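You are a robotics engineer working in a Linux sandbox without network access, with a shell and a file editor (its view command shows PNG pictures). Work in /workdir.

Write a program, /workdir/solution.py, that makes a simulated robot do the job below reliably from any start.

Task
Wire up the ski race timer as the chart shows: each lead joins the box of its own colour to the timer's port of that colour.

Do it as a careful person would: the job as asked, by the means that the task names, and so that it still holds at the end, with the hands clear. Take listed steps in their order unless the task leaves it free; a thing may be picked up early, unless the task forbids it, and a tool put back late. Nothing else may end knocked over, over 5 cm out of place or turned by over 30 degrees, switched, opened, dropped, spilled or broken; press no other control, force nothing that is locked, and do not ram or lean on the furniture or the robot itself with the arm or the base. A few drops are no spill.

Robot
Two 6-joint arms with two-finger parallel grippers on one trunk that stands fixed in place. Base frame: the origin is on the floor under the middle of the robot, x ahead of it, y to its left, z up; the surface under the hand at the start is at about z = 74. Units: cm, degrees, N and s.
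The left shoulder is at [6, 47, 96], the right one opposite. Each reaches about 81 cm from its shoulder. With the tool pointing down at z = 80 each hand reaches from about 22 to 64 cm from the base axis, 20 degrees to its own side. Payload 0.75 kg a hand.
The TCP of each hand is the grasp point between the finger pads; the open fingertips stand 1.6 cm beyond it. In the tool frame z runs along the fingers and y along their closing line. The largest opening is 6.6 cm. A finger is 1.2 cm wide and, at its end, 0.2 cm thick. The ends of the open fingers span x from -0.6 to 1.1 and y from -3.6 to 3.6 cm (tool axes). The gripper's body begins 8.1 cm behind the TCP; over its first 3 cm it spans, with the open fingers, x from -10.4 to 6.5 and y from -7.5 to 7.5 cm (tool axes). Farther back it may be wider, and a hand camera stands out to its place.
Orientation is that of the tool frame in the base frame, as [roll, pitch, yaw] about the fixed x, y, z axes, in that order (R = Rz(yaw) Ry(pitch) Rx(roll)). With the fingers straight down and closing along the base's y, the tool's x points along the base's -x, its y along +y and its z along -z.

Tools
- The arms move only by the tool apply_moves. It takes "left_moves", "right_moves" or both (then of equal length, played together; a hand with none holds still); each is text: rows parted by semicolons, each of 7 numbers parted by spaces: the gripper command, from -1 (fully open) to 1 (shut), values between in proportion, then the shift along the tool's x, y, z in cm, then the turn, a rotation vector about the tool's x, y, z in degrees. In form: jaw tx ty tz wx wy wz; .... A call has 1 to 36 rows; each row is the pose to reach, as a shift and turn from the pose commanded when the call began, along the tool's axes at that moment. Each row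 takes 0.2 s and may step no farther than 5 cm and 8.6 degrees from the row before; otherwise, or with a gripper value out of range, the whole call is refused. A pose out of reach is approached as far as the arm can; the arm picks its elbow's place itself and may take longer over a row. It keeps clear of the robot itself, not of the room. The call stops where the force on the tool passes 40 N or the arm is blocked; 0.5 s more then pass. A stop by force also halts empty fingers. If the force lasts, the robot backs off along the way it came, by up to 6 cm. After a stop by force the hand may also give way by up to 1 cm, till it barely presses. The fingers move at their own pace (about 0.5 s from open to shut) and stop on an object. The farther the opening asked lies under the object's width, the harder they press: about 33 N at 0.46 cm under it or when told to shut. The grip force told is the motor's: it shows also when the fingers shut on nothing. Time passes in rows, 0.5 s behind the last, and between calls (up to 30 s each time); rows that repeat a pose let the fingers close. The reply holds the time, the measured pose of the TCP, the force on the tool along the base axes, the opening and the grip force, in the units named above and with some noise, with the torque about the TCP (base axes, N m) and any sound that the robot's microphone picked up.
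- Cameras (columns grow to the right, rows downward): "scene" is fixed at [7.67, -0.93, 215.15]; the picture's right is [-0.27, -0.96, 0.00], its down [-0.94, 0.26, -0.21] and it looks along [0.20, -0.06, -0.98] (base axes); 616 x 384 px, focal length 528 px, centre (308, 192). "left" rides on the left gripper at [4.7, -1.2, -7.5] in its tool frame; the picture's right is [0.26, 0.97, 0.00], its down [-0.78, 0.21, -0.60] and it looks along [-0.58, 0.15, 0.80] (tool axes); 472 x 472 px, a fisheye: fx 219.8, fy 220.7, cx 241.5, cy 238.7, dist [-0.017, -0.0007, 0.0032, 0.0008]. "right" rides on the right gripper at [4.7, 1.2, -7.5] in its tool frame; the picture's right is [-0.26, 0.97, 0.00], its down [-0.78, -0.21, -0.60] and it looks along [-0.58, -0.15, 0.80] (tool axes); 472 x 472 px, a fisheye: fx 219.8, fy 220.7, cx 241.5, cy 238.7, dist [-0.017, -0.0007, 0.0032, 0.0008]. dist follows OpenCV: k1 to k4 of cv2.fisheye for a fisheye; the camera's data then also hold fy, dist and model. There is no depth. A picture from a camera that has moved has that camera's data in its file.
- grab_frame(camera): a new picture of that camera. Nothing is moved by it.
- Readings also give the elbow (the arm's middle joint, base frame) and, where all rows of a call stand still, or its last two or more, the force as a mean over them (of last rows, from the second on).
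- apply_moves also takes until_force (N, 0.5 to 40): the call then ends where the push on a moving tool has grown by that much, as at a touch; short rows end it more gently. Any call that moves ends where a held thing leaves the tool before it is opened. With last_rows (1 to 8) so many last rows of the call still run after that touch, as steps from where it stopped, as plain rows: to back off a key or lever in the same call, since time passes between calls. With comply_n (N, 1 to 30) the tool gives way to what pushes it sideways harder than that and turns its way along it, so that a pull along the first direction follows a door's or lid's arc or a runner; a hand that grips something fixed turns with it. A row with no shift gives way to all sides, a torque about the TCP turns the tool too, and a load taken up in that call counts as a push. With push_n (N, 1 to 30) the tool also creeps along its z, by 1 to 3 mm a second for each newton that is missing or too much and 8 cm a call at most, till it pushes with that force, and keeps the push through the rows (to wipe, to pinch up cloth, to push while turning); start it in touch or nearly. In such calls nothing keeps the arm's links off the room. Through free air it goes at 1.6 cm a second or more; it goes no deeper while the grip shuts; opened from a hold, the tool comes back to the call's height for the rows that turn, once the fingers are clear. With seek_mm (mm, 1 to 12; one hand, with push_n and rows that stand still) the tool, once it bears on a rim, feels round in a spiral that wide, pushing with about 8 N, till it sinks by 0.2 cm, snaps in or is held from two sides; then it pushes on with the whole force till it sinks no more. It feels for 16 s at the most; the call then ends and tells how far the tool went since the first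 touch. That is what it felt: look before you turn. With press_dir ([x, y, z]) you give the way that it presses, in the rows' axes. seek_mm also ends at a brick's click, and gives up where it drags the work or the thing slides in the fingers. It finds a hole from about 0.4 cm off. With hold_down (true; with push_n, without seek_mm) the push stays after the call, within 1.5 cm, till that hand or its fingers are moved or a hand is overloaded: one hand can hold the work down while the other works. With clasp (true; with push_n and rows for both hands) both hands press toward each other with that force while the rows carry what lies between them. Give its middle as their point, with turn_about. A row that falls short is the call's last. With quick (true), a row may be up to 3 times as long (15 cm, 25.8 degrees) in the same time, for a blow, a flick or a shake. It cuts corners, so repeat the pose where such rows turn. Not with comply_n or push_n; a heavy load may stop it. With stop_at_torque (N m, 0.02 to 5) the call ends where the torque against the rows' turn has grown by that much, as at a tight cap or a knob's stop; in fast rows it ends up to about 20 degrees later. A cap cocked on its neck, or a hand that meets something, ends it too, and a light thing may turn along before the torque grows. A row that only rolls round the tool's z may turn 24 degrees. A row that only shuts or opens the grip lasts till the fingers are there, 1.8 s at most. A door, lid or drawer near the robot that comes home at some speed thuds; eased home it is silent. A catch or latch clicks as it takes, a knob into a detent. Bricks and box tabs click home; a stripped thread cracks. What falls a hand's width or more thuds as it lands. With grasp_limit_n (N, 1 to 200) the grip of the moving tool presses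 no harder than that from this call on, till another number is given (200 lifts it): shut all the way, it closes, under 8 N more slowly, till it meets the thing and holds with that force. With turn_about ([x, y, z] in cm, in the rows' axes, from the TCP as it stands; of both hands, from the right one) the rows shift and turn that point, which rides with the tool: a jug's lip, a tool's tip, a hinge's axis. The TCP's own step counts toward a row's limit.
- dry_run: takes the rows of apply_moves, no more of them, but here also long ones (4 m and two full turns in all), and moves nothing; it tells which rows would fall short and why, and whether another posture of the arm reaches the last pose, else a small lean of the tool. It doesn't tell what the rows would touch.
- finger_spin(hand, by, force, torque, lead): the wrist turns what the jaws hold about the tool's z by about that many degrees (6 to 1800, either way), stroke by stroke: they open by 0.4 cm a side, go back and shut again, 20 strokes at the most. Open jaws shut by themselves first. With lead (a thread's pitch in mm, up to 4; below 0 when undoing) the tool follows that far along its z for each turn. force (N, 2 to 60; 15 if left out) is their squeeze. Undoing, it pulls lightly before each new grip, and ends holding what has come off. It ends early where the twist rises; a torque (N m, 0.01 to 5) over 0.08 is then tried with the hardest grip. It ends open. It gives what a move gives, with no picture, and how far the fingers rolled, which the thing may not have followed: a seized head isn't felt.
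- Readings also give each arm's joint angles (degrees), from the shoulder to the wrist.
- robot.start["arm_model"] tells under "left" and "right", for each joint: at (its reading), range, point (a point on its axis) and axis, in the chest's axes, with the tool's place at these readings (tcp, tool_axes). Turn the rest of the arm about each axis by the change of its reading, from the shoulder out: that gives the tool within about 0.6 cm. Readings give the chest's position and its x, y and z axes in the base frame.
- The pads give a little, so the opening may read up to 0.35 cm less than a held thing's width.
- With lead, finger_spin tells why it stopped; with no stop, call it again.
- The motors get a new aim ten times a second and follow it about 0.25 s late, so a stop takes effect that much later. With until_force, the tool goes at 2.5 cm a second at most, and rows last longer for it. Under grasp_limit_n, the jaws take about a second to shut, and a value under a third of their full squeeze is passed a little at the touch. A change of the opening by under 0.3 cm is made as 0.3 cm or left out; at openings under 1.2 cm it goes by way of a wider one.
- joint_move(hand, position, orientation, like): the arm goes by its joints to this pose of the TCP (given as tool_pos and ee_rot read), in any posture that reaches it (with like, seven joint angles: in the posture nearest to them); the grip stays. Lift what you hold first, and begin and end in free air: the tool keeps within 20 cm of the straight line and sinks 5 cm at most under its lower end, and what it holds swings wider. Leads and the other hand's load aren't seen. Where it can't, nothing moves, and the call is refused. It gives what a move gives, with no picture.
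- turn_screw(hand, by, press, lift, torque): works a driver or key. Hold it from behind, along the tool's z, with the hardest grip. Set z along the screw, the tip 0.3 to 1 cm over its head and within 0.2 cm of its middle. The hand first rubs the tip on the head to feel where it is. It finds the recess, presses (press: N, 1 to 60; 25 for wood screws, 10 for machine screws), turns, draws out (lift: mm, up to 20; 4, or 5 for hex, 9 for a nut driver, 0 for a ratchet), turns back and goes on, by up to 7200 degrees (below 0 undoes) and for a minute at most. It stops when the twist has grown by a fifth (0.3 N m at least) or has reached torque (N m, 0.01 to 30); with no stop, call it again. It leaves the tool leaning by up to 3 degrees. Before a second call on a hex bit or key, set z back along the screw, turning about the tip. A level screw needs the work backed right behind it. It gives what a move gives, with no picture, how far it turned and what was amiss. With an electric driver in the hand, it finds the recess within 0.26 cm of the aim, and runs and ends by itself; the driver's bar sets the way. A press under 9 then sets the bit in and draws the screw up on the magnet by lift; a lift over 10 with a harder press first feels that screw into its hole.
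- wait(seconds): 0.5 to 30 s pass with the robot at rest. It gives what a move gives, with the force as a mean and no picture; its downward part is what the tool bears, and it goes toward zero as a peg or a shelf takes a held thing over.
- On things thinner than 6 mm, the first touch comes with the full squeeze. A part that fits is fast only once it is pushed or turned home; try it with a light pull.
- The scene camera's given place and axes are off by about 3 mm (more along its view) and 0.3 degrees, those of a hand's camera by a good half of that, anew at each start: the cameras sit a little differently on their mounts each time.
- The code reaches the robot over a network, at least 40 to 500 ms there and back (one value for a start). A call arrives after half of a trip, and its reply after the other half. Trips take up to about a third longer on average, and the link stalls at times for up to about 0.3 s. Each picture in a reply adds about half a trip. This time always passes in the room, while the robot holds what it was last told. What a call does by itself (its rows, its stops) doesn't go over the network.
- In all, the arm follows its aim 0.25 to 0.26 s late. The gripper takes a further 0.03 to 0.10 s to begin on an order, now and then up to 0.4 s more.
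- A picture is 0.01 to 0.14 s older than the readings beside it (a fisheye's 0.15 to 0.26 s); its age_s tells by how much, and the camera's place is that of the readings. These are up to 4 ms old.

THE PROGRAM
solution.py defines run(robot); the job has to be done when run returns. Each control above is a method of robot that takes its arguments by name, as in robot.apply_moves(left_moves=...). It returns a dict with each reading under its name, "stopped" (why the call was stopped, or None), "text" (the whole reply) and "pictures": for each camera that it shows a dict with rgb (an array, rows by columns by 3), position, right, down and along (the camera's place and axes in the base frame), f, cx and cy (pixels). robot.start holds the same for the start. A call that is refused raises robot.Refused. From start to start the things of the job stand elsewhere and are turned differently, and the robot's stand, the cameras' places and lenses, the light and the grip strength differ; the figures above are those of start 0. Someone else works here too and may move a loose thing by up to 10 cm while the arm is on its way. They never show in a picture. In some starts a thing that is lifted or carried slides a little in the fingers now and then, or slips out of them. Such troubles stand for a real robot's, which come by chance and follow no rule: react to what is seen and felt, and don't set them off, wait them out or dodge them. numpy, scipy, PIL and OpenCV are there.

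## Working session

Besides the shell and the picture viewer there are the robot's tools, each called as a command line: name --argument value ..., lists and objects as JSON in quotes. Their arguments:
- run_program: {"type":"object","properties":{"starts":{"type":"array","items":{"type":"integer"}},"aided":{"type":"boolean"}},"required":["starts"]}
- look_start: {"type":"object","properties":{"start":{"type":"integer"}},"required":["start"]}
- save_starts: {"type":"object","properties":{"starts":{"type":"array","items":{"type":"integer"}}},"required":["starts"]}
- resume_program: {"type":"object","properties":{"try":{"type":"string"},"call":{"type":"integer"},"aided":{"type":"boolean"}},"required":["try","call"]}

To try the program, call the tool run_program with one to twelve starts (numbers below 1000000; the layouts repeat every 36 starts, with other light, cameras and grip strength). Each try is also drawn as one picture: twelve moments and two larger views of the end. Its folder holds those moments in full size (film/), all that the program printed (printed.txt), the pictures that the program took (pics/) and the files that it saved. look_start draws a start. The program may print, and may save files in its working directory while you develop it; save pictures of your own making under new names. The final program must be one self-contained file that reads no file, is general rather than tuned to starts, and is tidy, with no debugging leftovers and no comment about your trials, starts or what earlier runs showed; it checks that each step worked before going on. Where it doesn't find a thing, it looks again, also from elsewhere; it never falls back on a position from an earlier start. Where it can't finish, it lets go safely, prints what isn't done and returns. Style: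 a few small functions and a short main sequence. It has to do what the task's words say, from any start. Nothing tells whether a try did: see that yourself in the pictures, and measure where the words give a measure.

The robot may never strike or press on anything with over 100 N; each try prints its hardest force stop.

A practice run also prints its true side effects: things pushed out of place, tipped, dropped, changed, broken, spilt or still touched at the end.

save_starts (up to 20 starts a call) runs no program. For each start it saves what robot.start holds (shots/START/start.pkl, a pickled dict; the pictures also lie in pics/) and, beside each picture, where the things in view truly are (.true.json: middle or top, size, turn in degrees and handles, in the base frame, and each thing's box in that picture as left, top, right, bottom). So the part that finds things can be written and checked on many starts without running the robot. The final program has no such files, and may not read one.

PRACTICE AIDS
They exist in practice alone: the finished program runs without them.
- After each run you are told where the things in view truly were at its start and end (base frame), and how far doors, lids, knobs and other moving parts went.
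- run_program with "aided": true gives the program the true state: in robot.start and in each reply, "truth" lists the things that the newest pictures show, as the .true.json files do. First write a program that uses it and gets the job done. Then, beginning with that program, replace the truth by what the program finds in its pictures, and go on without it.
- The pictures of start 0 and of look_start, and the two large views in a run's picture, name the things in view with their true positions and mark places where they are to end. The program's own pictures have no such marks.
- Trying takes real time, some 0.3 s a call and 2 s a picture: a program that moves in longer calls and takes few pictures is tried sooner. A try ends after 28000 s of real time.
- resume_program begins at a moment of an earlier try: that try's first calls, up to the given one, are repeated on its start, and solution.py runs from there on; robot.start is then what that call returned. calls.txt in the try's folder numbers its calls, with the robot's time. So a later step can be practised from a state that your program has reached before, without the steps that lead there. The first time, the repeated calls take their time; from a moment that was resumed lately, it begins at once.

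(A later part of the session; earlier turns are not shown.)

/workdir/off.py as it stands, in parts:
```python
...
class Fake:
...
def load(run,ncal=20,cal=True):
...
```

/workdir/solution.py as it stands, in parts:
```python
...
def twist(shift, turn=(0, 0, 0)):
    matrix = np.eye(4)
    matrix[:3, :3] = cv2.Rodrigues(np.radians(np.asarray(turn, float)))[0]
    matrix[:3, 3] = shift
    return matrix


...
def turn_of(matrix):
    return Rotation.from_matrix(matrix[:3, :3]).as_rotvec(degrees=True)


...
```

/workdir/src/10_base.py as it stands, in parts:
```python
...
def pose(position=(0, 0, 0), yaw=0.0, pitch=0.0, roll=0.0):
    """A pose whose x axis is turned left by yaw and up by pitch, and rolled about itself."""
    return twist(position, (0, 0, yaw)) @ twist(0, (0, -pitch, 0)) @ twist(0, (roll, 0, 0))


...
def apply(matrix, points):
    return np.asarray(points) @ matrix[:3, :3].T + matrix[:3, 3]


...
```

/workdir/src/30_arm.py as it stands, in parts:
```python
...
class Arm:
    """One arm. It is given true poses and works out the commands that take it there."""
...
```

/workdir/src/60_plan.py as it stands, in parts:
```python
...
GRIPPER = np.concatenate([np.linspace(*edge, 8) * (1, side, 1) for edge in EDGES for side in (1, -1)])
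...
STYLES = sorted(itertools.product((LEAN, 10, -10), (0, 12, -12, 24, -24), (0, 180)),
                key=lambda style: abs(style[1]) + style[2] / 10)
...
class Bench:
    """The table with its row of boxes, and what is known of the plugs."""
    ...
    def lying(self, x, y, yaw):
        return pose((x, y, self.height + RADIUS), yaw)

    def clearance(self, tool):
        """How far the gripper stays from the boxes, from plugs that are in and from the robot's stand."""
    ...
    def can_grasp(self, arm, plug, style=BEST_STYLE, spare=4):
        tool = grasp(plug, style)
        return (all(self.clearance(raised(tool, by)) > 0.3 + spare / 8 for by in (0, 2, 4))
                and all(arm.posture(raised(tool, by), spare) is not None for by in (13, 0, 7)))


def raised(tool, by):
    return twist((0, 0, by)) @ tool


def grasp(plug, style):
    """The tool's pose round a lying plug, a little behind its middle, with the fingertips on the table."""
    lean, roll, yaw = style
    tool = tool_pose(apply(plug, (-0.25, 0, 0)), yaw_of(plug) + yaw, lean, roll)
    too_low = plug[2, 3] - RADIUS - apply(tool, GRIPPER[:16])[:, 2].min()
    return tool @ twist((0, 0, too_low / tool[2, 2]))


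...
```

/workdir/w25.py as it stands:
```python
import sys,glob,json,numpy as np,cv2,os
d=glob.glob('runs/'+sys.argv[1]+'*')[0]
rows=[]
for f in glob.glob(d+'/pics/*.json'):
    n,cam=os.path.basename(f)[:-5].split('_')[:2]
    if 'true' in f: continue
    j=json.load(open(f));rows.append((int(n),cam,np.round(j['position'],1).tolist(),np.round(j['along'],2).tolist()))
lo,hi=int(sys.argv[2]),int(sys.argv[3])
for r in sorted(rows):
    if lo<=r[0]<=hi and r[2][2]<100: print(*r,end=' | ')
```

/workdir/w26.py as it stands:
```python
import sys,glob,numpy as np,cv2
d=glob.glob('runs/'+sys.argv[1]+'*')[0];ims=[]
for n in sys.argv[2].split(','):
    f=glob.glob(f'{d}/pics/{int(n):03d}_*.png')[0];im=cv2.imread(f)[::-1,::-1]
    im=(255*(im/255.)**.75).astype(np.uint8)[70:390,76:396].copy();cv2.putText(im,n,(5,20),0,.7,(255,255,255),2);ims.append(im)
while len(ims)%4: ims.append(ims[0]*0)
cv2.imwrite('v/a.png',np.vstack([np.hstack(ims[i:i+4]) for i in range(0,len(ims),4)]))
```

View /workdir/runs/040_start74/film.png

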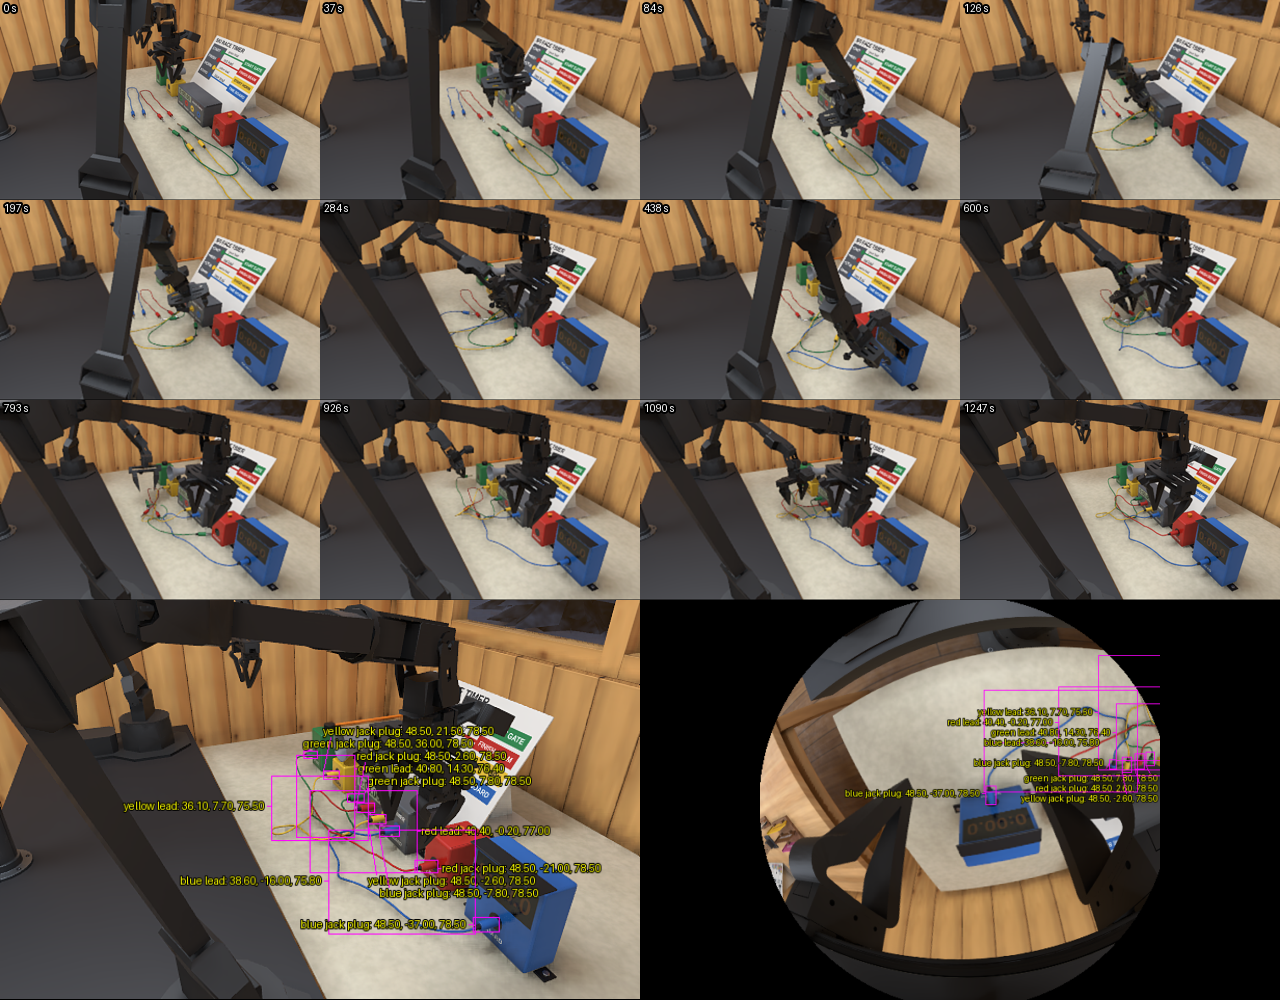

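```bash
cd /workdir && python3 - <<'EOF'
import glob,numpy as np,cv2,json
d='runs/040_start74';ims=[]
for n in (116,130,143):
    f=glob.glob(f'{d}/pics/{n:03d}_*.png')[0];im=cv2.imread(f)[::-1,::-1]
    im=(255*(im/255.)**.75).astype(np.uint8).copy();cv2.putText(im,str(n),(5,20),0,.7,(255,255,255),2);ims.append(im)
    j=json.load(open(f[:-4]+'.json'));print({k:j[k] for k in ('position','right','down','along')})
cv2.imwrite('v/a.png',np.hstack(ims))
EOF
ls runs/040_start74/film; python3 w25.py 040_start77 700 1300 | tr '|' '\n' | awk '{z=$5+0; if (z<96) print}' | head -50
```

```text
{'position': [39.99, -16.07, 87.18], 'right': [-0.6365, 0.7343, -0.236], 'down': [0.1051, 0.3857, 0.9166], 'along': [0.7641, 0.5586, -0.3227]}
{'position': [39.74, -16.25, 87.09], 'right': [-0.6433, 0.7291, -0.2338], 'down': [0.0963, 0.3799, 0.92], 'along': [0.7595, 0.5694, -0.3146]}
{'position': [40.06, -16.16, 87.14], 'right': [-0.6429, 0.7286, -0.2362], 'down': [0.0964, 0.383, 0.9187], 'along': [0.7599, 0.5678, -0.3165]}
00_0s.png
01_37s.png
02_84s.png
03_126s.png
04_197s.png
05_284s.png
06_438s.png
07_600s.png
08_793s.png
09_926s.png
10_1090s.png
11_1247s.png
712 left [28.1, 17.2, 89.7] [0.61, 0.39, -0.69] 
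 734 left [38.8, 9.3, 87.1] [-0.16, 0.89, -0.42] 
 744 left [32.2, 2.6, 86.6] [0.78, 0.24, -0.58] 
 762 left [31.0, 1.0, 86.2] [0.79, 0.19, -0.58] 
 778 left [30.6, 9.8, 87.0] [-0.85, 0.3, -0.42] 
 789 left [30.5, 6.3, 87.2] [0.59, 0.69, -0.42] 
 809 left [34.5, 9.3, 91.0] [-0.45, -0.04, -0.89] 
 829 left [34.2, 9.7, 87.3] [-0.14, -0.9, -0.41] 
 839 left [37.0, 8.3, 87.0] [-0.43, -0.8, -0.41] 
 862 left [32.7, 2.5, 87.7] [0.02, -0.92, -0.39] 
 885 right [34.0, -0.4, 86.5] [-0.22, -0.89, -0.39] 
 895 right [31.4, -19.9, 88.0] [0.77, -0.21, -0.6] 
 915 right [38.0, -20.0, 90.2] [0.8, -0.21, -0.56] 
 919 left [34.8, -5.0, 89.4] [0.89, 0.17, -0.41] 
 940 left [35.2, -4.4, 87.8] [0.89, 0.19, -0.42] 
 944 right [36.3, -7.2, 89.4] [0.87, -0.21, -0.44] 
 948 right [35.8, -35.0, 89.7] [0.87, -0.28, -0.4] 
 952 left [35.2, 19.5, 90.1] [0.9, 0.17, -0.4] 
 956 left [34.6, 5.6, 89.8] [0.9, 0.16, -0.41] 
 960 left [35.4, 32.4, 90.0] [0.9, 0.23, -0.37] 
 964 right [36.0, -20.4, 89.8] [0.88, -0.22, -0.43] 
 975 left [33.2, -4.0, 89.1] [0.33, 0.64, -0.69] 
 995 left [35.2, -4.4, 90.0] [0.9, 0.18, -0.41] 
 999 right [35.9, -7.3, 89.8] [0.87, -0.2, -0.44] 
 1003 right [35.6, -35.3, 89.5] [0.87, -0.28, -0.4] 
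 1007 left [35.3, 19.5, 90.1] [0.9, 0.17, -0.4] 
 1011 left [35.1, 5.6, 89.9] [0.9, 0.17, -0.41] 
 1015 left [35.2, 32.4, 89.7] [0.9, 0.23, -0.38] 
 1019 right [36.2, -20.8, 89.4] [0.87, -0.22, -0.44] 
 1031 left [42.3, 6.6, 89.7] [-0.71, 0.07, -0.7] 
 1051 left [26.7, -5.4, 86.5] [0.58, 0.7, -0.41] 
 1061 left [30.4, 0.4, 87.5] [0.79, 0.17, -0.58] 
 1083 left [35.8, 0.8, 88.1] [0.88, 0.19, -0.45] 
 1087 left [35.0, -4.5, 89.7] [0.9, 0.17, -0.41] 
 1091 right [36.2, -7.0, 90.1] [0.87, -0.21, -0.45] 
 1095 right [35.8, -34.6, 89.7] [0.88, -0.27, -0.4] 
 1099 left [35.4, 19.5, 90.3] [0.9, 0.17, -0.4] 
 1103 left [34.9, 5.7, 89.6] [0.9, 0.17, -0.4] 
 1107 left [35.4, 32.1, 89.8] [0.9, 0.22, -0.38] 
 1111 right [36.0, -20.5, 89.8] [0.87, -0.21, -0.44] 
 1115 left [35.2, 0.5, 89.8] [0.9, 0.17, -0.41] 
 
```

View /workdir/v/a.png

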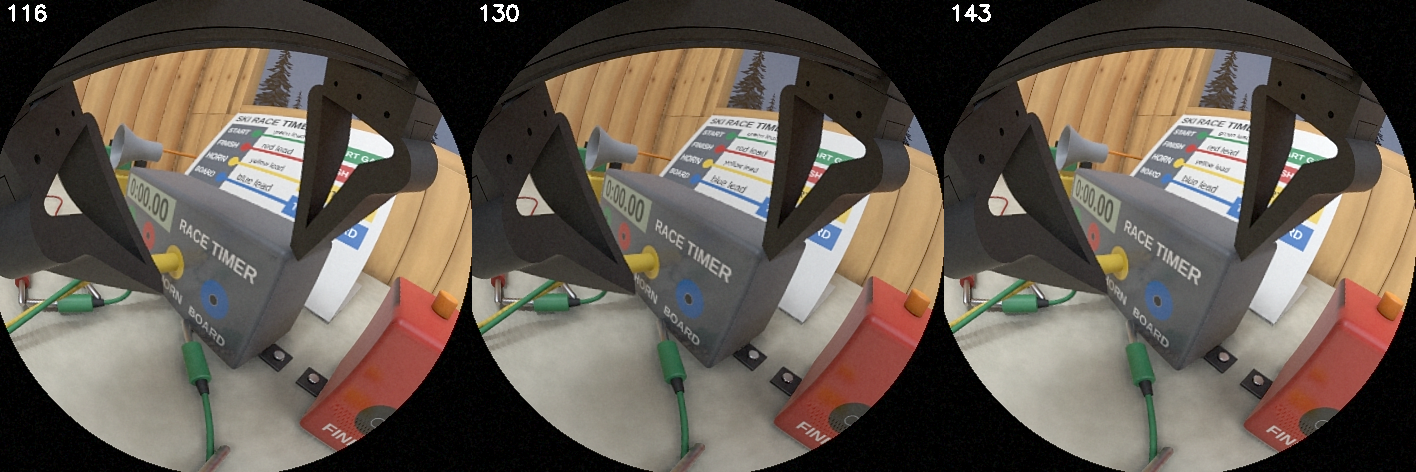

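```bash
cd /workdir && cat > probe.py <<'EOF'
import cv2
def run(robot):
    print(robot.start["text"][:1500])
    for cam in ("scene", "right", "left"):
        cv2.imwrite(f"probe_{cam}.png", robot.grab_frame(camera=cam)["pictures"][cam]["rgb"][..., ::-1])
EOF
cp probe.py solution.py; sed -n '885,960p' runs/040_start77/calls.txt | awk '{printf "%s:%s:%s ", $1,$2,substr($4,1,1)}'; grep -c . runs/040_start77/calls.txt
```

```text
885:1685.0:a 886:1688.2:a 887:1691.1:a 888:1691.2:g 889:1692.9:a 890:1695.3:a 891:1698.4:a 892:1698.5:g 893:1700.2:a 894:1702.8:a 895:1706.8:a 896:1706.9:g 897:1708.6:a 898:1711.9:a 899:1714.8:a 900:1714.9:g 901:1716.6:a 902:1719.0:a 903:1721.9:a 904:1722.0:g 905:1723.8:a 906:1726.2:a 907:1728.8:a 908:1729.0:g 909:1730.8:j 910:1733.4:a 911:1733.5:g 912:1735.4:j 913:1744.6:a 914:1744.7:g 915:1746.3:a 916:1747.5:a 917:1748.5:a 918:1749.6:a 919:1751.0:a 920:1752.0:a 921:1754.4:a 922:1758.1:a 923:1759.3:a 924:1761.3:a 925:1762.9:a 926:1765.0:a 927:1767.1:a 928:1768.4:a 929:1769.7:a 930:1771.7:a 931:1773.0:a 932:1774.4:a 933:1777.1:a 934:1777.2:g 935:1778.9:a 936:1781.0:j 937:1784.7:a 938:1784.8:g 939:1786.5:a 940:1789.8:a 941:1792.6:a 942:1792.8:g 943:1794.5:a 944:1796.9:a 945:1800.0:a 946:1800.1:g 947:1801.8:a 948:1804.4:a 949:1808.3:a 950:1808.5:g 951:1810.3:a 952:1813.5:a 953:1816.4:a 954:1816.5:g 955:1818.2:a 956:1820.8:a 957:1823.6:a 958:1823.7:g 959:1825.5:a 960:1827.9:a 1054
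```

resume_program --try "040_start74" --call 108

```text
start 74: the program ran to its end; ended at 201 s after 3 calls; force stops 4, the hardest at 61 N; side effects: none; picture: runs/041_start74/film.png
truly, at the start (base frame, cm): green lead middle [42.6, -25.6, 74.4]; green jack plug middle [37.0, -10.2, 74.7], turned 16.0 degrees; green jack plug middle [41.6, -8.8, 74.7], turned 17.0 degrees; red lead middle [38.2, 18.3, 74.3]; red jack plug middle [36.2, 1.4, 74.7], turned -178.0 degrees; red jack plug middle [41.0, 1.6, 74.7], turned 2.0 degrees; yellow lead middle [40.9, -36.5, 74.3]; yellow jack plug middle [38.2, -19.7, 74.7], turned -179.0 degrees; yellow jack plug middle [43.0, -19.6, 74.7], turned -179.0 degrees; blue lead middle [31.2, 24.3, 74.3]; blue jack plug middle [25.9, 8.2, 74.7], turned -11.0 degrees; blue jack plug middle [30.6, 7.3, 74.7], turned -11.0 degrees
truly, at the end (base frame, cm): green lead middle [36.5, -9.7, 75.3]; green jack plug middle [39.8, -1.0, 74.7], turned -100.0 degrees; green jack plug middle [47.3, -8.8, 74.7], turned 155.0 degrees; red lead middle [38.1, 19.3, 74.3]; red jack plug middle [35.9, 2.9, 74.8], turned -179.0 degrees; red jack plug middle [42.1, 2.2, 74.7], turned 14.0 degrees; yellow lead middle [29.0, -8.2, 74.9]; yellow jack plug middle [48.5, -2.6, 78.5], turned 93.0 degrees; yellow jack plug middle [41.0, -16.2, 74.8], turned -77.0 degrees; blue lead middle [31.2, 24.3, 74.3]; blue jack plug middle [25.9, 8.2, 74.7], turned -11.0 degrees; blue jack plug middle [30.6, 7.3, 74.7], turned -11.0 degrees; wiring chart middle [73.1, 6.7, 87.3], turned -92.0 degrees
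time_s: 200.5
left_tool_pos: [31.22, 37.85, 100.08]
left_ee_rot: [179.2, -0.4, 178.7]
left_contact_force: [0.9, 0.0, 1.2]
left_torque: [0.04, 0.12, -0.03]
left_width: 6.61
left_grip_force: 0.1
left_joint angles: [20.4, -15.4, 0.0, 117.9, -0.6, 78.2, 19.2]
left_elbow: [3.9, 47.81, 126.51]
right_tool_pos: [48.09, -12.41, 84.51]
right_ee_rot: [-153.1, 29.4, -111.7]
right_contact_force: [-5.6, -4.8, 6.3]
right_torque: [0.03, -0.18, -0.02]
right_width: 2.55
right_grip_force: 0.7
right_joint angles: [44.4, 28.9, 0.0, 101.3, -47.3, 18.7, 24.4]
right_elbow: [20.11, -33.19, 119.41]
right joints allow a turn about the tool's z of: [150.0, -200.0]
chest position: [-0.02, -0.01, 96.0]
chest axes: [[1.0, 0.0001, 0.0003], [-0.0001, 1.0, 0.0001], [-0.0003, -0.0001, 1.0]]
stops so far: 4, the hardest at 61 N
stopped in row 3 (right hand): the force on the tool passed its limit at 54 N (the readings are from after the stop); the commanded pose is now the measured one
```

```bash
cd /workdir && cp old/final2.py solution.py && python3 - <<'EOF'
import cv2,numpy as np
d='runs/041_start74/'
s=cv2.imread(d+'probe_scene.png');r=cv2.imread(d+'probe_right.png')[::-1,::-1]
s=cv2.resize(s,None,fx=2,fy=2,interpolation=cv2.INTER_CUBIC);r=cv2.resize(r,(768,768),interpolation=cv2.INTER_CUBIC)
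im=np.hstack([s,r]);cv2.imwrite('v/a.png',(255*(im/255.)**.7).astype(np.uint8))
EOF
```

```text
(no output)
```

View /workdir/v/a.png

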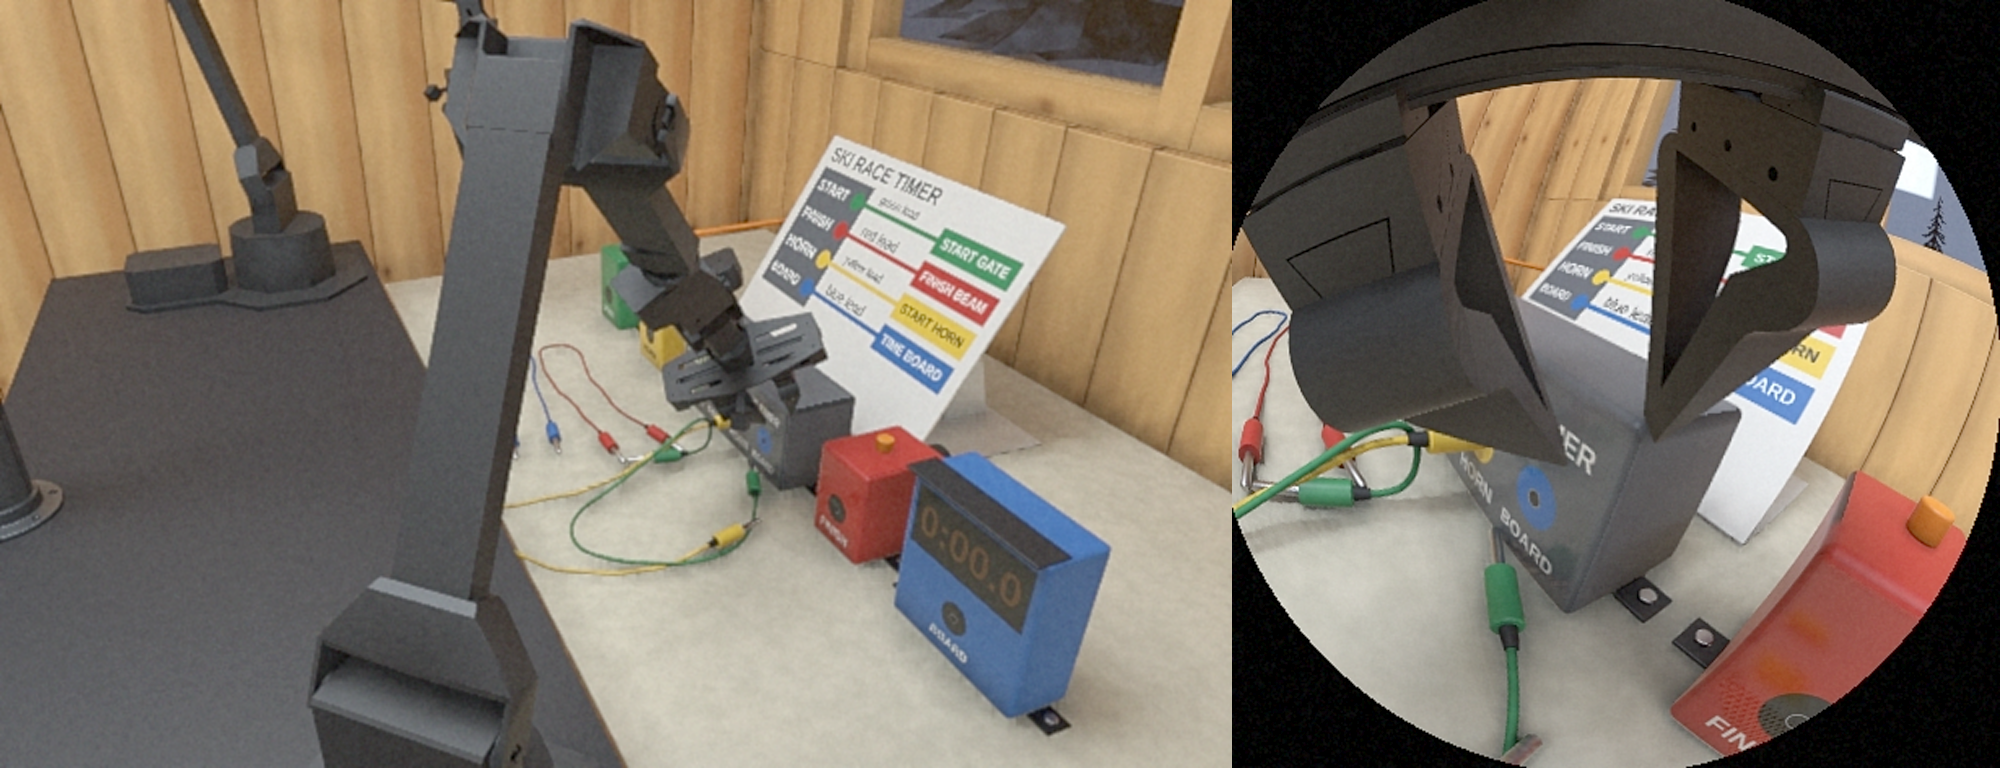

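```bash
cd /workdir && python3 - <<'EOF'
exec(open('off.py').read())
ys={('green','box'):36,('yellow','box'):21.5,('green','port'):7.8,('red','port'):2.6,('yellow','port'):-2.6,('blue','port'):-7.8,('red','box'):-21,('blue','box'):-37}
b=Bench({k:pose((50,y,78.5)) for k,y in ys.items()});b.filled[('yellow','port')]=True
import pickle,glob
f=glob.glob('shots/*/start.pkl')[0];st=pickle.load(open(f,'rb'));arm=Arm(Fake(st),'right')
for yaw in (60,65,70):
  for x in (47.3,47.1):
    plug=b.lying(x,-8.8,yaw)
    print(yaw,x,[(s,round(min(b.clearance(raised(grasp(plug,s),by)) for by in (0,2,4)),2),round(b.clearance(raised(grasp(plug,s),7)),2)) for s in STYLES if b.can_grasp(arm,plug,s,0)])
T=grasp(b.lying(47.3,-8.8,65),(30,24,0));print(T[:3,3],Rotation.from_matrix(T[:3,:3]).as_euler('xyz',degrees=True), apply(T,GRIPPER[:16])[[0,7,8,15]])
T=grasp(b.lying(47.3,-8.8,65),(30,-24,0));print(T[:3,3],Rotation.from_matrix(T[:3,:3]).as_euler('xyz',degrees=True), apply(T,GRIPPER[:16])[[0,7,8,15]])
EOF
```

```text
60 47.3 [((30, -24, 0), np.float64(1.76), np.float64(1.76)), ((10, -24, 0), np.float64(1.3), np.float64(1.37))]
60 47.1 [((30, -24, 0), np.float64(1.96), np.float64(1.96)), ((10, -24, 0), np.float64(1.32), np.float64(1.57))]
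65 47.3 [((30, -24, 0), np.float64(1.58), np.float64(1.71)), ((10, -24, 0), np.float64(1.19), np.float64(1.41))]
65 47.1 [((30, -24, 0), np.float64(1.63), np.float64(1.91)), ((10, -24, 0), np.float64(1.28), np.float64(1.61))]
70 47.3 [((10, -24, 0), np.float64(1.07), np.float64(1.41))]
70 47.1 [((10, -24, 0), np.float64(1.16), np.float64(1.61))]
[ 47.4  -10.16  76.21] [ 152.79   27.18 -128.22] [[ 46.31  -8.34  75.84]
 [ 45.51  -9.36  75.18]
 [ 48.71  -9.46  74.66]
 [ 47.91 -10.48  74.  ]]
[46.2  -9.6  76.21] [-152.79   27.18 -101.78] [[ 45.88  -8.15  74.66]
 [ 45.62  -9.41  74.  ]
 [ 48.29  -9.27  75.84]
 [ 48.02 -10.53  75.18]]
```

```bash
cd /workdir && cp probe.py solution.py && python3 - <<'EOF'
exec(open('off.py').read())
import json
for n in (116,130,143):
    j=json.load(open(f'runs/040_start74/pics/{n}_right.json'))
    C=twist(j['position'],turn_of(np.c_[j['right'],j['down'],j['along']]))
    M=twist((4.7,1.2,-7.5),turn_of(np.c_[[-0.26,0.97,0],[-0.78,-0.21,-0.6],[-0.58,-0.15,0.8]]))
    T=C@inv(M);print(T[:3,3],Rotation.from_matrix(T[:3,:3]).as_euler('xyz',degrees=True))
EOF
```

```text
[ 46.72 -11.3   83.75] [-155.37   27.53 -113.89]
[ 46.43 -11.38  83.73] [-155.27   28.04 -113.21]
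[ 46.75 -11.3   83.76] [-155.18   27.86 -113.2 ]
```

resume_program --try "040_start74" --call 107

```text
start 74: the program ran to its end; ended at 200 s after 3 calls; force stops 3, the hardest at 61 N; side effects: none; picture: runs/042_start74/film.png
truly, at the start (base frame, cm): green lead middle [42.6, -25.6, 74.4]; green jack plug middle [37.0, -10.2, 74.7], turned 16.0 degrees; green jack plug middle [41.6, -8.8, 74.7], turned 17.0 degrees; red lead middle [38.2, 18.3, 74.3]; red jack plug middle [36.2, 1.4, 74.7], turned -178.0 degrees; red jack plug middle [41.0, 1.6, 74.7], turned 2.0 degrees; yellow lead middle [40.9, -36.5, 74.3]; yellow jack plug middle [38.2, -19.7, 74.7], turned -179.0 degrees; yellow jack plug middle [43.0, -19.6, 74.7], turned -179.0 degrees; blue lead middle [31.2, 24.3, 74.3]; blue jack plug middle [25.9, 8.2, 74.7], turned -11.0 degrees; blue jack plug middle [30.6, 7.3, 74.7], turned -11.0 degrees
truly, at the end (base frame, cm): green lead middle [36.5, -9.7, 75.3]; green jack plug middle [39.8, -1.0, 74.7], turned -100.0 degrees; green jack plug middle [47.3, -8.8, 74.7], turned 155.0 degrees; red lead middle [38.1, 19.3, 74.3]; red jack plug middle [35.9, 2.9, 74.8], turned -179.0 degrees; red jack plug middle [42.1, 2.2, 74.7], turned 14.0 degrees; yellow lead middle [29.0, -8.2, 74.9]; yellow jack plug middle [48.5, -2.6, 78.5], turned 93.0 degrees; yellow jack plug middle [41.0, -16.2, 74.8], turned -77.0 degrees; blue lead middle [31.2, 24.3, 74.3]; blue jack plug middle [25.9, 8.2, 74.7], turned -11.0 degrees; blue jack plug middle [30.6, 7.3, 74.7], turned -11.0 degrees; wiring chart middle [73.1, 6.7, 87.3], turned -92.0 degrees
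time_s: 199.4
left_tool_pos: [31.23, 37.84, 100.09]
left_ee_rot: [179.2, -0.4, 178.7]
left_contact_force: [3.3, -0.8, 0.4]
left_mean force: [4.01, -1.64, -0.02]
left_torque: [0.01, 0.08, 0.02]
left_width: 6.61
left_grip_force: 0.1
left_joint angles: [20.4, -15.4, 0.0, 117.8, -0.6, 78.3, 19.2]
left_elbow: [3.9, 47.81, 126.52]
right_tool_pos: [47.96, -12.38, 84.48]
right_ee_rot: [-153.9, 28.6, -112.8]
right_contact_force: [7.0, -4.3, 14.3]
right_mean force: [3.78, -4.52, 14.59]
right_torque: [-0.28, -0.27, -0.18]
right_width: 2.69
right_grip_force: 7.1
right_joint angles: [44.6, 29.1, 0.0, 100.5, -44.1, 20.2, 21.9]
right_elbow: [20.09, -33.1, 119.3]
right joints allow a turn about the tool's z of: [150.0, -200.0]
chest position: [-0.01, -0.02, 96.0]
chest axes: [[1.0, 0.0, 0.0001], [0.0, 1.0, 0.0001], [-0.0001, -0.0001, 1.0]]
stops so far: 3, the hardest at 61 N
```

```bash
cd /workdir && cp old/final2.py solution.py
```

```text
(no output)
```

```bash
cd /workdir && sed -n '50,108p' runs/040_start74/calls.txt | awk '{printf "%s:%s:%s ", $1,$2,substr($4,1,1)}'; cat > probe.py <<'EOF'
def run(robot):
    print("\n".join(l for l in robot.start["text"].split("\n") if not l.startswith(("chest", "left_el", "right_el"))))
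EOF
cp probe.py solution.py
```

```text
50:76.7:j 51:84.2:a 52:84.2:g 53:86.3:a 54:87.5:a 55:88.5:a 56:89.5:a 57:90.7:a 58:91.6:a 59:93.0:a 60:99.1:a 61:104.5:a 62:104.6:g 63:106.3:a 64:107.3:a 65:108.3:a 66:109.3:a 67:110.3:a 68:111.3:a 69:112.3:a 70:113.3:a 71:116.0:a 72:118.4:a 73:120.8:a 74:123.1:a 75:125.5:a 76:127.9:a 77:129.1:a 78:131.7:a 79:132.8:a 80:133.8:a 81:135.2:a 82:136.6:a 83:138.3:a 84:138.4:g 85:140.1:a 86:141.9:j 87:144.5:a 88:144.6:g 89:146.3:j 90:148.9:a 91:149.0:g 92:150.8:j 93:176.7:a 94:176.7:g 95:178.7:a 96:179.7:a 97:181.1:a 98:183.0:j 99:186.0:a 100:186.1:g 101:188.1:j 102:190.9:a 103:190.9:g 104:192.9:j 105:197.4:a 106:197.5:g 107:199.4:a 108:200.5:a 
```

resume_program --try "040_start74" --call 104

```text
start 74: the program ran to its end; ended at 193 s after 0 calls; force stops 3, the hardest at 61 N; side effects: none; picture: runs/043_start74/film.png
truly, at the start (base frame, cm): green lead middle [42.6, -25.6, 74.4]; green jack plug middle [37.0, -10.2, 74.7], turned 16.0 degrees; green jack plug middle [41.6, -8.8, 74.7], turned 17.0 degrees; red lead middle [38.2, 18.3, 74.3]; red jack plug middle [36.2, 1.4, 74.7], turned -178.0 degrees; red jack plug middle [41.0, 1.6, 74.7], turned 2.0 degrees; yellow lead middle [40.9, -36.5, 74.3]; yellow jack plug middle [38.2, -19.7, 74.7], turned -179.0 degrees; yellow jack plug middle [43.0, -19.6, 74.7], turned -179.0 degrees; blue lead middle [31.2, 24.3, 74.3]; blue jack plug middle [25.9, 8.2, 74.7], turned -11.0 degrees; blue jack plug middle [30.6, 7.3, 74.7], turned -11.0 degrees
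truly, at the end (base frame, cm): green lead middle [36.5, -9.7, 75.3]; green jack plug middle [39.8, -1.0, 74.7], turned -100.0 degrees; green jack plug middle [47.3, -8.8, 74.7], turned 155.0 degrees; red lead middle [38.1, 19.3, 74.3]; red jack plug middle [35.9, 2.9, 74.8], turned -179.0 degrees; red jack plug middle [42.1, 2.2, 74.7], turned 14.0 degrees; yellow lead middle [29.0, -8.2, 74.9]; yellow jack plug middle [48.5, -2.6, 78.5], turned 93.0 degrees; yellow jack plug middle [41.0, -16.2, 74.8], turned -77.0 degrees; blue lead middle [31.2, 24.3, 74.3]; blue jack plug middle [25.9, 8.2, 74.7], turned -11.0 degrees; blue jack plug middle [30.6, 7.3, 74.7], turned -11.0 degrees
time_s: 192.9
left_tool_pos: [31.27, 37.82, 100.09]
left_ee_rot: [179.2, -0.5, 178.7]
left_contact_force: [4.5, -1.3, 1.2]
left_torque: [0.04, 0.13, -0.03]
left_width: 6.61
left_grip_force: 0.1
left_joint angles: [20.4, -15.3, 0.0, 117.7, -0.6, 78.3, 19.2]
right_tool_pos: [30.59, -37.67, 100.26]
right_ee_rot: [178.8, -4.2, 176.3]
right_contact_force: [5.3, 2.0, 2.2]
right_torque: [0.01, 0.16, -0.02]
right_width: 6.61
right_grip_force: 0.1
right_joint angles: [18.7, -14.6, 0.0, 116.9, 2.7, 81.2, 21.9]
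stops so far: 3, the hardest at 61 N
```

```bash
cd /workdir && cp old/final2.py solution.py
```

```text
(no output)
```

```bash
cd /workdir && cat > w33.py <<'EOF'
import sys,glob,json,os,numpy as np
d=glob.glob('runs/'+sys.argv[1]+'*')[0];lo,hi=int(sys.argv[2]),int(sys.argv[3])
pics=sorted((int(os.path.basename(f).split('_')[0]),f) for f in glob.glob(d+'/pics/*.json') if 'true' not in f)
pics=[p for p in pics if p[0]>0]
calls=[l.split() for l in open(d+'/calls.txt')]
grabs=[c for c in calls if c[3]=='grab_frame']
m={int(c[0]):p for c,p in zip(grabs,pics)}
print(len(grabs),len(pics))
last=0
for c in calls:
    n,t=int(c[0]),float(c[1])
    if lo<=n<=hi:
        if n in m:
            j=json.load(open(m[n][1]));print(f"\n[{n} t{t:.0f} pic {os.path.basename(m[n][1])[:-5]} {np.round(j['position']).astype(int).tolist()}]",end=' ')
        else: print(f"{n}{c[3][0]}{t-last:.1f}",end=' ')
    last=t
EOF
python3 w33.py 040_start77 790 945
```

```text
165 165
790a4.2 791a3.2 792a1.1 793a1.2 794a1.4 795a1.8 796a4.7 797a3.0 
[798 t1521 pic 856_left [35, 7, 106]] 799j2.1 800a2.8 
[801 t1526 pic 859_right [36, -8, 106]] 802j2.1 803a7.6 
[804 t1536 pic 862_left [33, 2, 88]] 805a2.0 806a1.2 807a1.0 808a1.0 809a1.2 810a1.1 811a1.4 812a4.1 813a2.6 814a1.0 815a1.3 816a1.4 817a2.0 818a4.4 819a3.1 
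[820 t1565 pic 878_left [34, 7, 106]] 821j2.0 822a2.8 
[823 t1570 pic 881_right [35, -8, 106]] 824j2.0 825a7.9 
[826 t1580 pic 885_right [34, 0, 87]] 827a2.0 828a1.0 829a1.0 830a1.1 831a1.2 832a1.0 833a1.4 834a5.5 835a5.6 
[836 t1600 pic 895_right [31, -20, 88]] 837a1.5 838a1.1 839a1.0 840a1.0 841a1.1 842a1.0 843a1.0 844a1.1 845a2.6 846a2.4 847a2.5 848a2.4 849a2.4 850a2.4 851a2.4 852a1.1 853a1.2 854a1.4 855a1.4 
[856 t1631 pic 915_right [38, -20, 90]] 857a1.7 858a2.7 859a4.5 
[860 t1640 pic 919_left [35, -5, 89]] 861a1.8 862a1.2 863a1.2 864a1.2 865a1.5 866a2.7 867a2.6 868a2.6 869a2.9 870a2.6 871a2.1 872a1.6 873a1.6 874a3.2 875a1.4 876a1.0 877a1.5 878a1.6 879a1.4 
[880 t1676 pic 940_left [35, -4, 88]] 881a1.7 882j2.1 883a3.7 
[884 t1683 pic 944_right [36, -7, 89]] 885a1.8 886a3.2 887a2.9 
[888 t1691 pic 948_right [36, -35, 90]] 889a1.7 890a2.4 891a3.1 
[892 t1698 pic 952_left [35, 19, 90]] 893a1.7 894a2.6 895a4.0 
[896 t1707 pic 956_left [35, 6, 90]] 897a1.7 898a3.3 899a2.9 
[900 t1715 pic 960_left [35, 32, 90]] 901a1.7 902a2.4 903a2.9 
[904 t1722 pic 964_right [36, -20, 90]] 905a1.8 906a2.4 907a2.6 
[908 t1729 pic 968_left [35, 13, 108]] 909j1.8 910a2.6 
[911 t1734 pic 971_right [35, -14, 109]] 912j1.9 913a9.2 
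[914 t1745 pic 975_left [33, -4, 89]] 915a1.6 916a1.2 917a1.0 918a1.1 919a1.4 920a1.0 921a2.4 922a3.7 923a1.2 924a2.0 925a1.6 926a2.1 927a2.1 928a1.3 929a1.3 930a2.0 931a1.3 932a1.4 933a2.7 
[934 t1777 pic 995_left [35, -4, 90]] 935a1.7 936j2.1 937a3.7 
[938 t1785 pic 999_right [36, -7, 90]] 939a1.7 940a3.3 941a2.8 
[942 t1793 pic 1003_right [36, -35, 90]] 943a1.7 944a2.4 945a3.1 
```

```bash
cd /workdir && python3 w33.py 040_start75 480 640; cat > probe.py <<'EOF'
import cv2
def run(robot):
    print("\n".join(l for l in robot.start["text"].split("\n") if not l.startswith(("chest", "left_el", "right_el"))))
    for cam in ("scene", "right", "left"):
        cv2.imwrite(f"probe_{cam}.png", robot.grab_frame(camera=cam)["pictures"][cam]["rgb"][..., ::-1])
EOF
cp probe.py solution.py
```

```text
108 108
480a2.4 
[481 t878 pic 529_right [35, -14, 109]] 482j1.8 483a6.8 
[484 t887 pic 532_left [34, 24, 87]] 485a2.0 486a1.2 487a1.0 488a1.0 489a1.4 490a1.0 491a1.5 492a6.6 493a5.2 
[494 t908 pic 542_left [31, 2, 88]] 495a2.2 496a1.0 497a1.0 498a1.0 499a1.1 500a1.0 501a1.0 502a1.0 503a2.6 504a2.6 505a2.6 506a2.6 507a2.6 508a2.6 509a2.6 510a1.2 511a1.4 512a1.6 513a1.4 
[514 t941 pic 563_left [36, 2, 86]] 515a1.7 516a3.4 517a2.6 
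[518 t949 pic 567_left [35, 13, 110]] 519j1.8 520a2.4 
[521 t953 pic 570_right [35, -14, 110]] 522j1.8 523a13.2 
[524 t968 pic 573_left [42, 32, 90]] 525a1.5 526a1.2 527a1.1 528a1.0 529a1.0 530a1.2 531a1.0 532a2.6 533a4.1 534a1.4 535a2.0 536a5.4 537a2.6 
[538 t994 pic 588_left [35, 14, 109]] 539j1.8 540a2.4 
[541 t999 pic 591_right [35, -14, 109]] 542j1.8 543a7.4 
[544 t1008 pic 594_left [34, 25, 87]] 545a1.6 546a1.4 547a1.0 548a1.1 549a2.0 550a1.0 551a2.6 552a5.1 553a1.4 554a2.2 555a3.0 556a2.4 
[557 t1033 pic 608_left [35, 14, 109]] 558j1.8 559a2.4 
[560 t1037 pic 611_right [35, -14, 110]] 561j1.8 562a5.1 
[563 t1044 pic 614_left [34, 21, 87]] 564a1.9 565a1.3 566a1.0 567a1.0 568a1.4 569a1.0 570a1.4 571a1.6 572a3.5 573a3.8 574a1.2 575a1.9 576a1.4 577a1.8 578j1.5 579a3.0 580a2.8 
[581 t1076 pic 632_left [35, 21, 110]] 582j1.6 583a2.2 
[584 t1080 pic 636_right [35, -21, 112]] 585j1.7 586a8.6 
[587 t1090 pic 639_left [35, 33, 87]] 588a1.7 589a1.4 590a1.0 591a1.1 592a1.8 593a1.0 594a2.4 595a5.8 596a1.4 597a3.9 598a3.6 599a2.2 
[600 t1118 pic 652_left [35, 21, 112]] 601j1.6 602a2.2 
[603 t1122 pic 655_right [35, -21, 112]] 604j1.6 605a5.7 
[606 t1129 pic 658_left [34, 24, 88]] 607a1.9 608a1.3 609a1.0 610a1.1 611a2.0 612a1.0 613a1.3 614a2.7 615a4.4 616a1.0 617a1.0 618a1.4 619a1.8 620a4.0 621a2.3 
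[622 t1157 pic 675_left [35, 21, 113]] 623j1.6 624a2.2 
[625 t1161 pic 678_right [35, -21, 112]] 626j1.6 627a7.1 
[628 t1170 pic 681_right [31, 3, 87]] 629a1.9 630a1.2 631a1.0 632a1.0 633a1.2 634a1.0 635a1.4 636a5.2 637a5.3 
[638 t1189 pic 691_right [31, -20, 88]] 639a1.7 640a1.0 
```

resume_program --try "040_start77" --call 926

```text
start 77: the program ran to its end; ended at 1766 s after 3 calls; force stops 17, the hardest at 54 N; side effects: timer red lead is still touched; picture: runs/044_start77/film.png
truly, at the start (base frame, cm): green lead middle [37.8, -19.3, 74.3]; green jack plug middle [37.6, -2.0, 74.7], turned -17.0 degrees; green jack plug middle [42.3, -3.4, 74.7], turned -17.0 degrees; red lead middle [37.5, 31.0, 74.3]; red jack plug middle [39.5, 14.1, 74.7], turned -165.0 degrees; red jack plug middle [44.1, 15.4, 74.7], turned 15.0 degrees; yellow lead middle [27.3, -32.1, 74.3]; yellow jack plug middle [28.0, -15.1, 74.7], turned 170.0 degrees; yellow jack plug middle [32.7, -15.9, 74.7], turned 170.0 degrees; blue lead middle [21.2, 15.3, 72.3]; blue jack plug middle [24.7, -0.9, 74.7], turned -155.0 degrees; blue jack plug middle [29.0, 1.1, 74.7], turned -154.0 degrees; wiring chart middle [73.1, 0.1, 87.3], turned -75.0 degrees
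truly, at the end (base frame, cm): green lead middle [43.1, 13.1, 80.5]; green jack plug middle [48.5, 7.8, 78.5], turned -89.0 degrees; green jack plug middle [48.5, 36.0, 78.5], turned 90.0 degrees; red lead middle [40.3, -2.0, 82.6]; red jack plug middle [48.1, 2.6, 78.5], turned -88.0 degrees; red jack plug middle [48.5, -21.0, 78.5], turned 89.0 degrees; yellow lead middle [41.8, 3.7, 81.1]; yellow jack plug middle [48.5, -2.6, 78.5], turned 89.0 degrees; yellow jack plug middle [48.5, 21.5, 78.5], turned 89.0 degrees; blue lead middle [36.0, -22.4, 75.6]; blue jack plug middle [48.5, -7.8, 78.5], turned 92.0 degrees; blue jack plug middle [48.5, -37.0, 78.5], turned -92.0 degrees; wiring chart middle [73.1, 0.1, 87.3], turned -75.0 degrees
time_s: 1765.0
left_tool_pos: [36.32, 12.35, 90.23]
left_ee_rot: [173.6, 3.5, -157.1]
left_contact_force: [6.5, -8.5, -11.5]
left_torque: [0.38, 0.27, 0.09]
left_width: 6.61
left_grip_force: 0.3
left_joint angles: [51.0, 28.1, 0.0, 80.5, -5.2, 76.6, 75.5]
right_tool_pos: [30.26, -38.21, 100.34]
right_ee_rot: [179.8, -3.5, 177.1]
right_contact_force: [0.3, 0.4, 0.4]
right_torque: [0.04, 0.03, 0.02]
right_width: 6.53
right_grip_force: 0.0
right_joint angles: [18.7, -15.8, 0.0, 117.8, 1.6, 81.3, 21.3]
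left joints allow a turn about the tool's z of: [250.0, -100.0]
stops so far: 18, the hardest at 54 N
stopped in row 6 (left hand): the force on the tool passed its limit at 54 N (the readings are from after the stop); the commanded pose is now the measured one
```

```bash
cd /workdir && cp old/final2.py solution.py
```

```text
(no output)
```

```bash
cd /workdir && python3 - <<'EOF'
import cv2,numpy as np
d='runs/044_start77/'
s=cv2.imread(d+'probe_scene.png');r=cv2.imread(d+'probe_left.png')[::-1,::-1];q=cv2.imread(d+'probe_right.png')[::-1,::-1]
s=cv2.resize(s,None,fx=1.6,fy=1.6,interpolation=cv2.INTER_CUBIC);H=s.shape[0];r=cv2.resize(r,(H,H),interpolation=cv2.INTER_CUBIC)
p=cv2.resize(cv2.imread('runs/040_start77/pics/975_left.png')[::-1,::-1],(H,H))
im=np.hstack([s,r,p]);cv2.imwrite('v/a.png',(255*(im/255.)**.7).astype(np.uint8))
EOF
```

```text
(no output)
```

View /workdir/v/a.png

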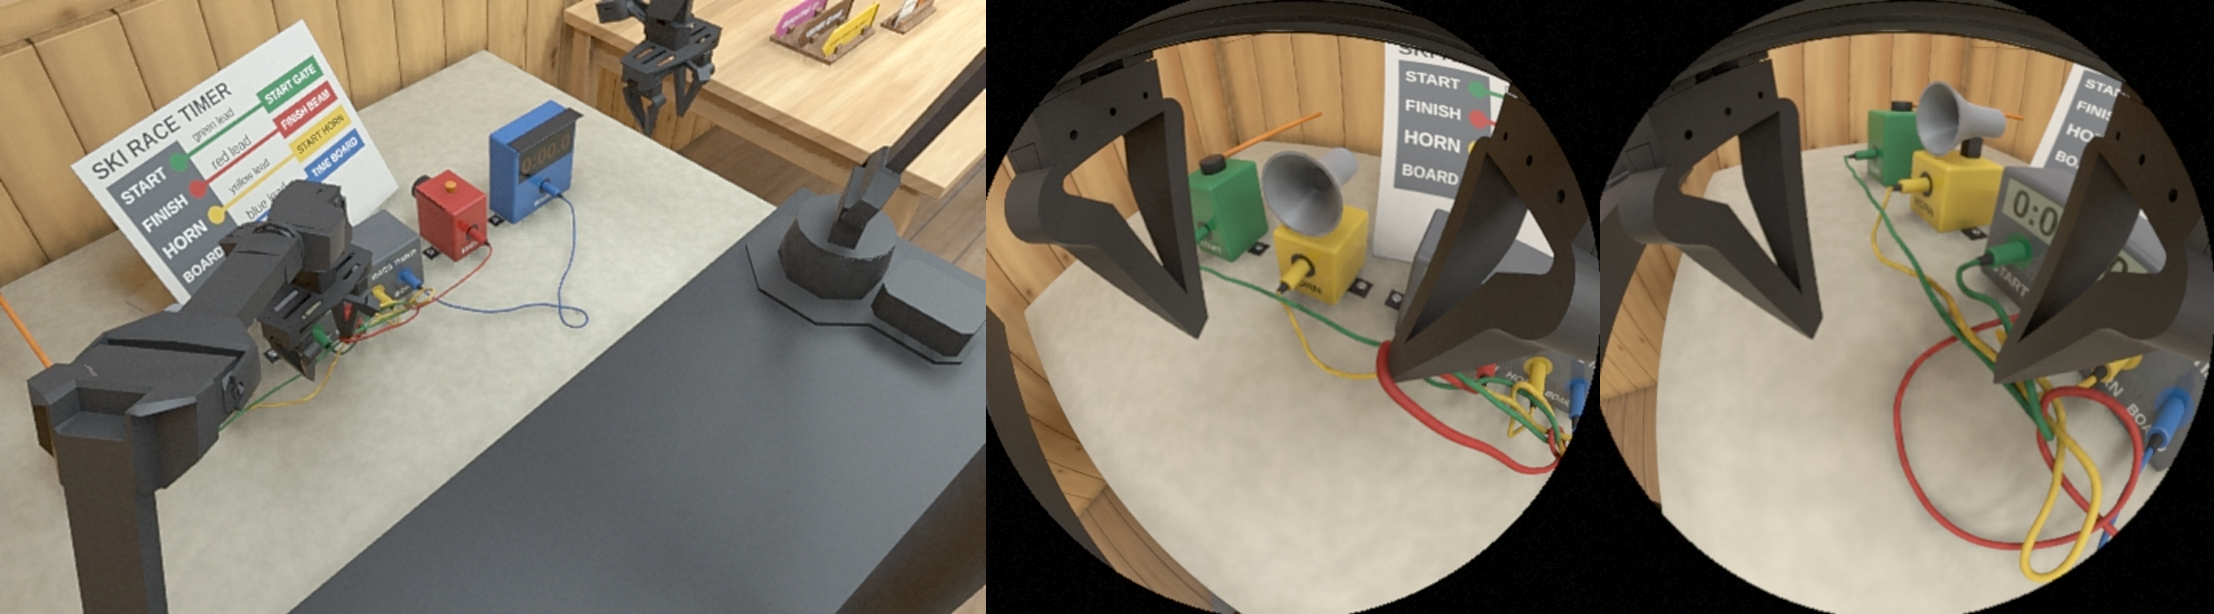

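```bash
cd /workdir && python3 w33.py 040_start77 600 760; python3 w26.py 040_start77 712,734,744,762,778,789,809,829,839,862,885,919
```

```text
165 165
600a4.0 601a1.2 602a1.2 603a1.5 604a2.0 605a2.6 606a2.7 
[607 t1128 pic 659_left [35, 13, 108]] 608j1.8 609a2.6 
[610 t1132 pic 662_right [35, -14, 109]] 611j1.9 612a6.3 
[613 t1141 pic 666_left [33, 21, 88]] 614a2.0 615a1.4 616a1.1 617a1.1 618a1.4 619a1.0 620a1.4 621a2.3 622a3.5 623a1.0 624a1.2 625a1.5 626a1.8 627a4.6 628a2.7 
[629 t1169 pic 682_left [35, 12, 108]] 630j1.8 631a2.6 
[632 t1174 pic 685_right [35, -15, 109]] 633j1.7 634a7.3 
[635 t1183 pic 688_left [37, 22, 87]] 636a1.9 637a1.2 638a1.1 639a1.0 640a1.2 641a1.0 642a1.5 643a5.6 644a2.5 645a4.2 646a1.3 647a1.4 648a1.4 649a1.8 650j2.3 651a3.0 
[652 t1215 pic 706_left [35, 7, 106]] 653j2.0 654a2.8 
[655 t1220 pic 709_right [36, -8, 105]] 656j2.0 657a7.1 
[658 t1229 pic 712_left [28, 17, 90]] 659a1.6 660a1.2 661a1.1 662a1.0 663a1.0 664a1.0 665a1.3 666a1.0 667a2.4 668a3.8 669a2.9 670a2.0 671a3.0 672a3.0 
[673 t1256 pic 727_left [35, 7, 104]] 674j2.0 675a2.8 
[676 t1261 pic 730_right [35, -9, 106]] 677j2.0 678a7.4 
[679 t1270 pic 734_left [39, 9, 87]] 680a1.9 681a1.3 682a1.0 683a1.1 684a1.3 685a1.0 686a1.4 687a3.7 688a5.0 
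[689 t1288 pic 744_left [32, 3, 87]] 690a1.5 691a1.1 692a1.0 693a1.0 694a1.0 695a1.1 696a1.0 697a2.6 698a2.6 699a2.6 700a2.6 701a2.7 702a2.6 703a2.6 704a2.7 705a1.6 706a1.4 
[707 t1320 pic 762_left [31, 1, 86]] 708a4.8 709a1.2 710a1.3 711a1.4 712a2.0 713a4.4 714a2.1 
[715 t1337 pic 771_left [35, 19, 112]] 716j1.7 717a2.2 
[718 t1341 pic 774_right [35, -21, 112]] 719j1.7 720a10.1 721a1.4 
[722 t1354 pic 778_left [31, 10, 87]] 723a2.0 724a7.8 725a1.0 726a2.7 
[727 t1368 pic 783_left [35, 13, 109]] 728j1.8 729a2.6 
[730 t1373 pic 786_right [35, -14, 109]] 731j1.8 732a6.6 
[733 t1381 pic 789_left [30, 6, 87]] 734a2.0 735a1.2 736a1.0 737a1.1 738a1.2 739a1.0 740a1.4 741a1.4 742a2.1 743a3.6 744a2.6 
[745 t1400 pic 801_left [35, 13, 108]] 746j1.8 747a2.6 
[748 t1404 pic 804_right [35, -14, 109]] 749j1.8 750a11.5 751a2.4 
[752 t1420 pic 809_left [35, 9, 91]] 753a1.6 754a1.2 755a1.0 756a1.1 757a1.9 758a1.0 759a2.9 760a4.7 
```

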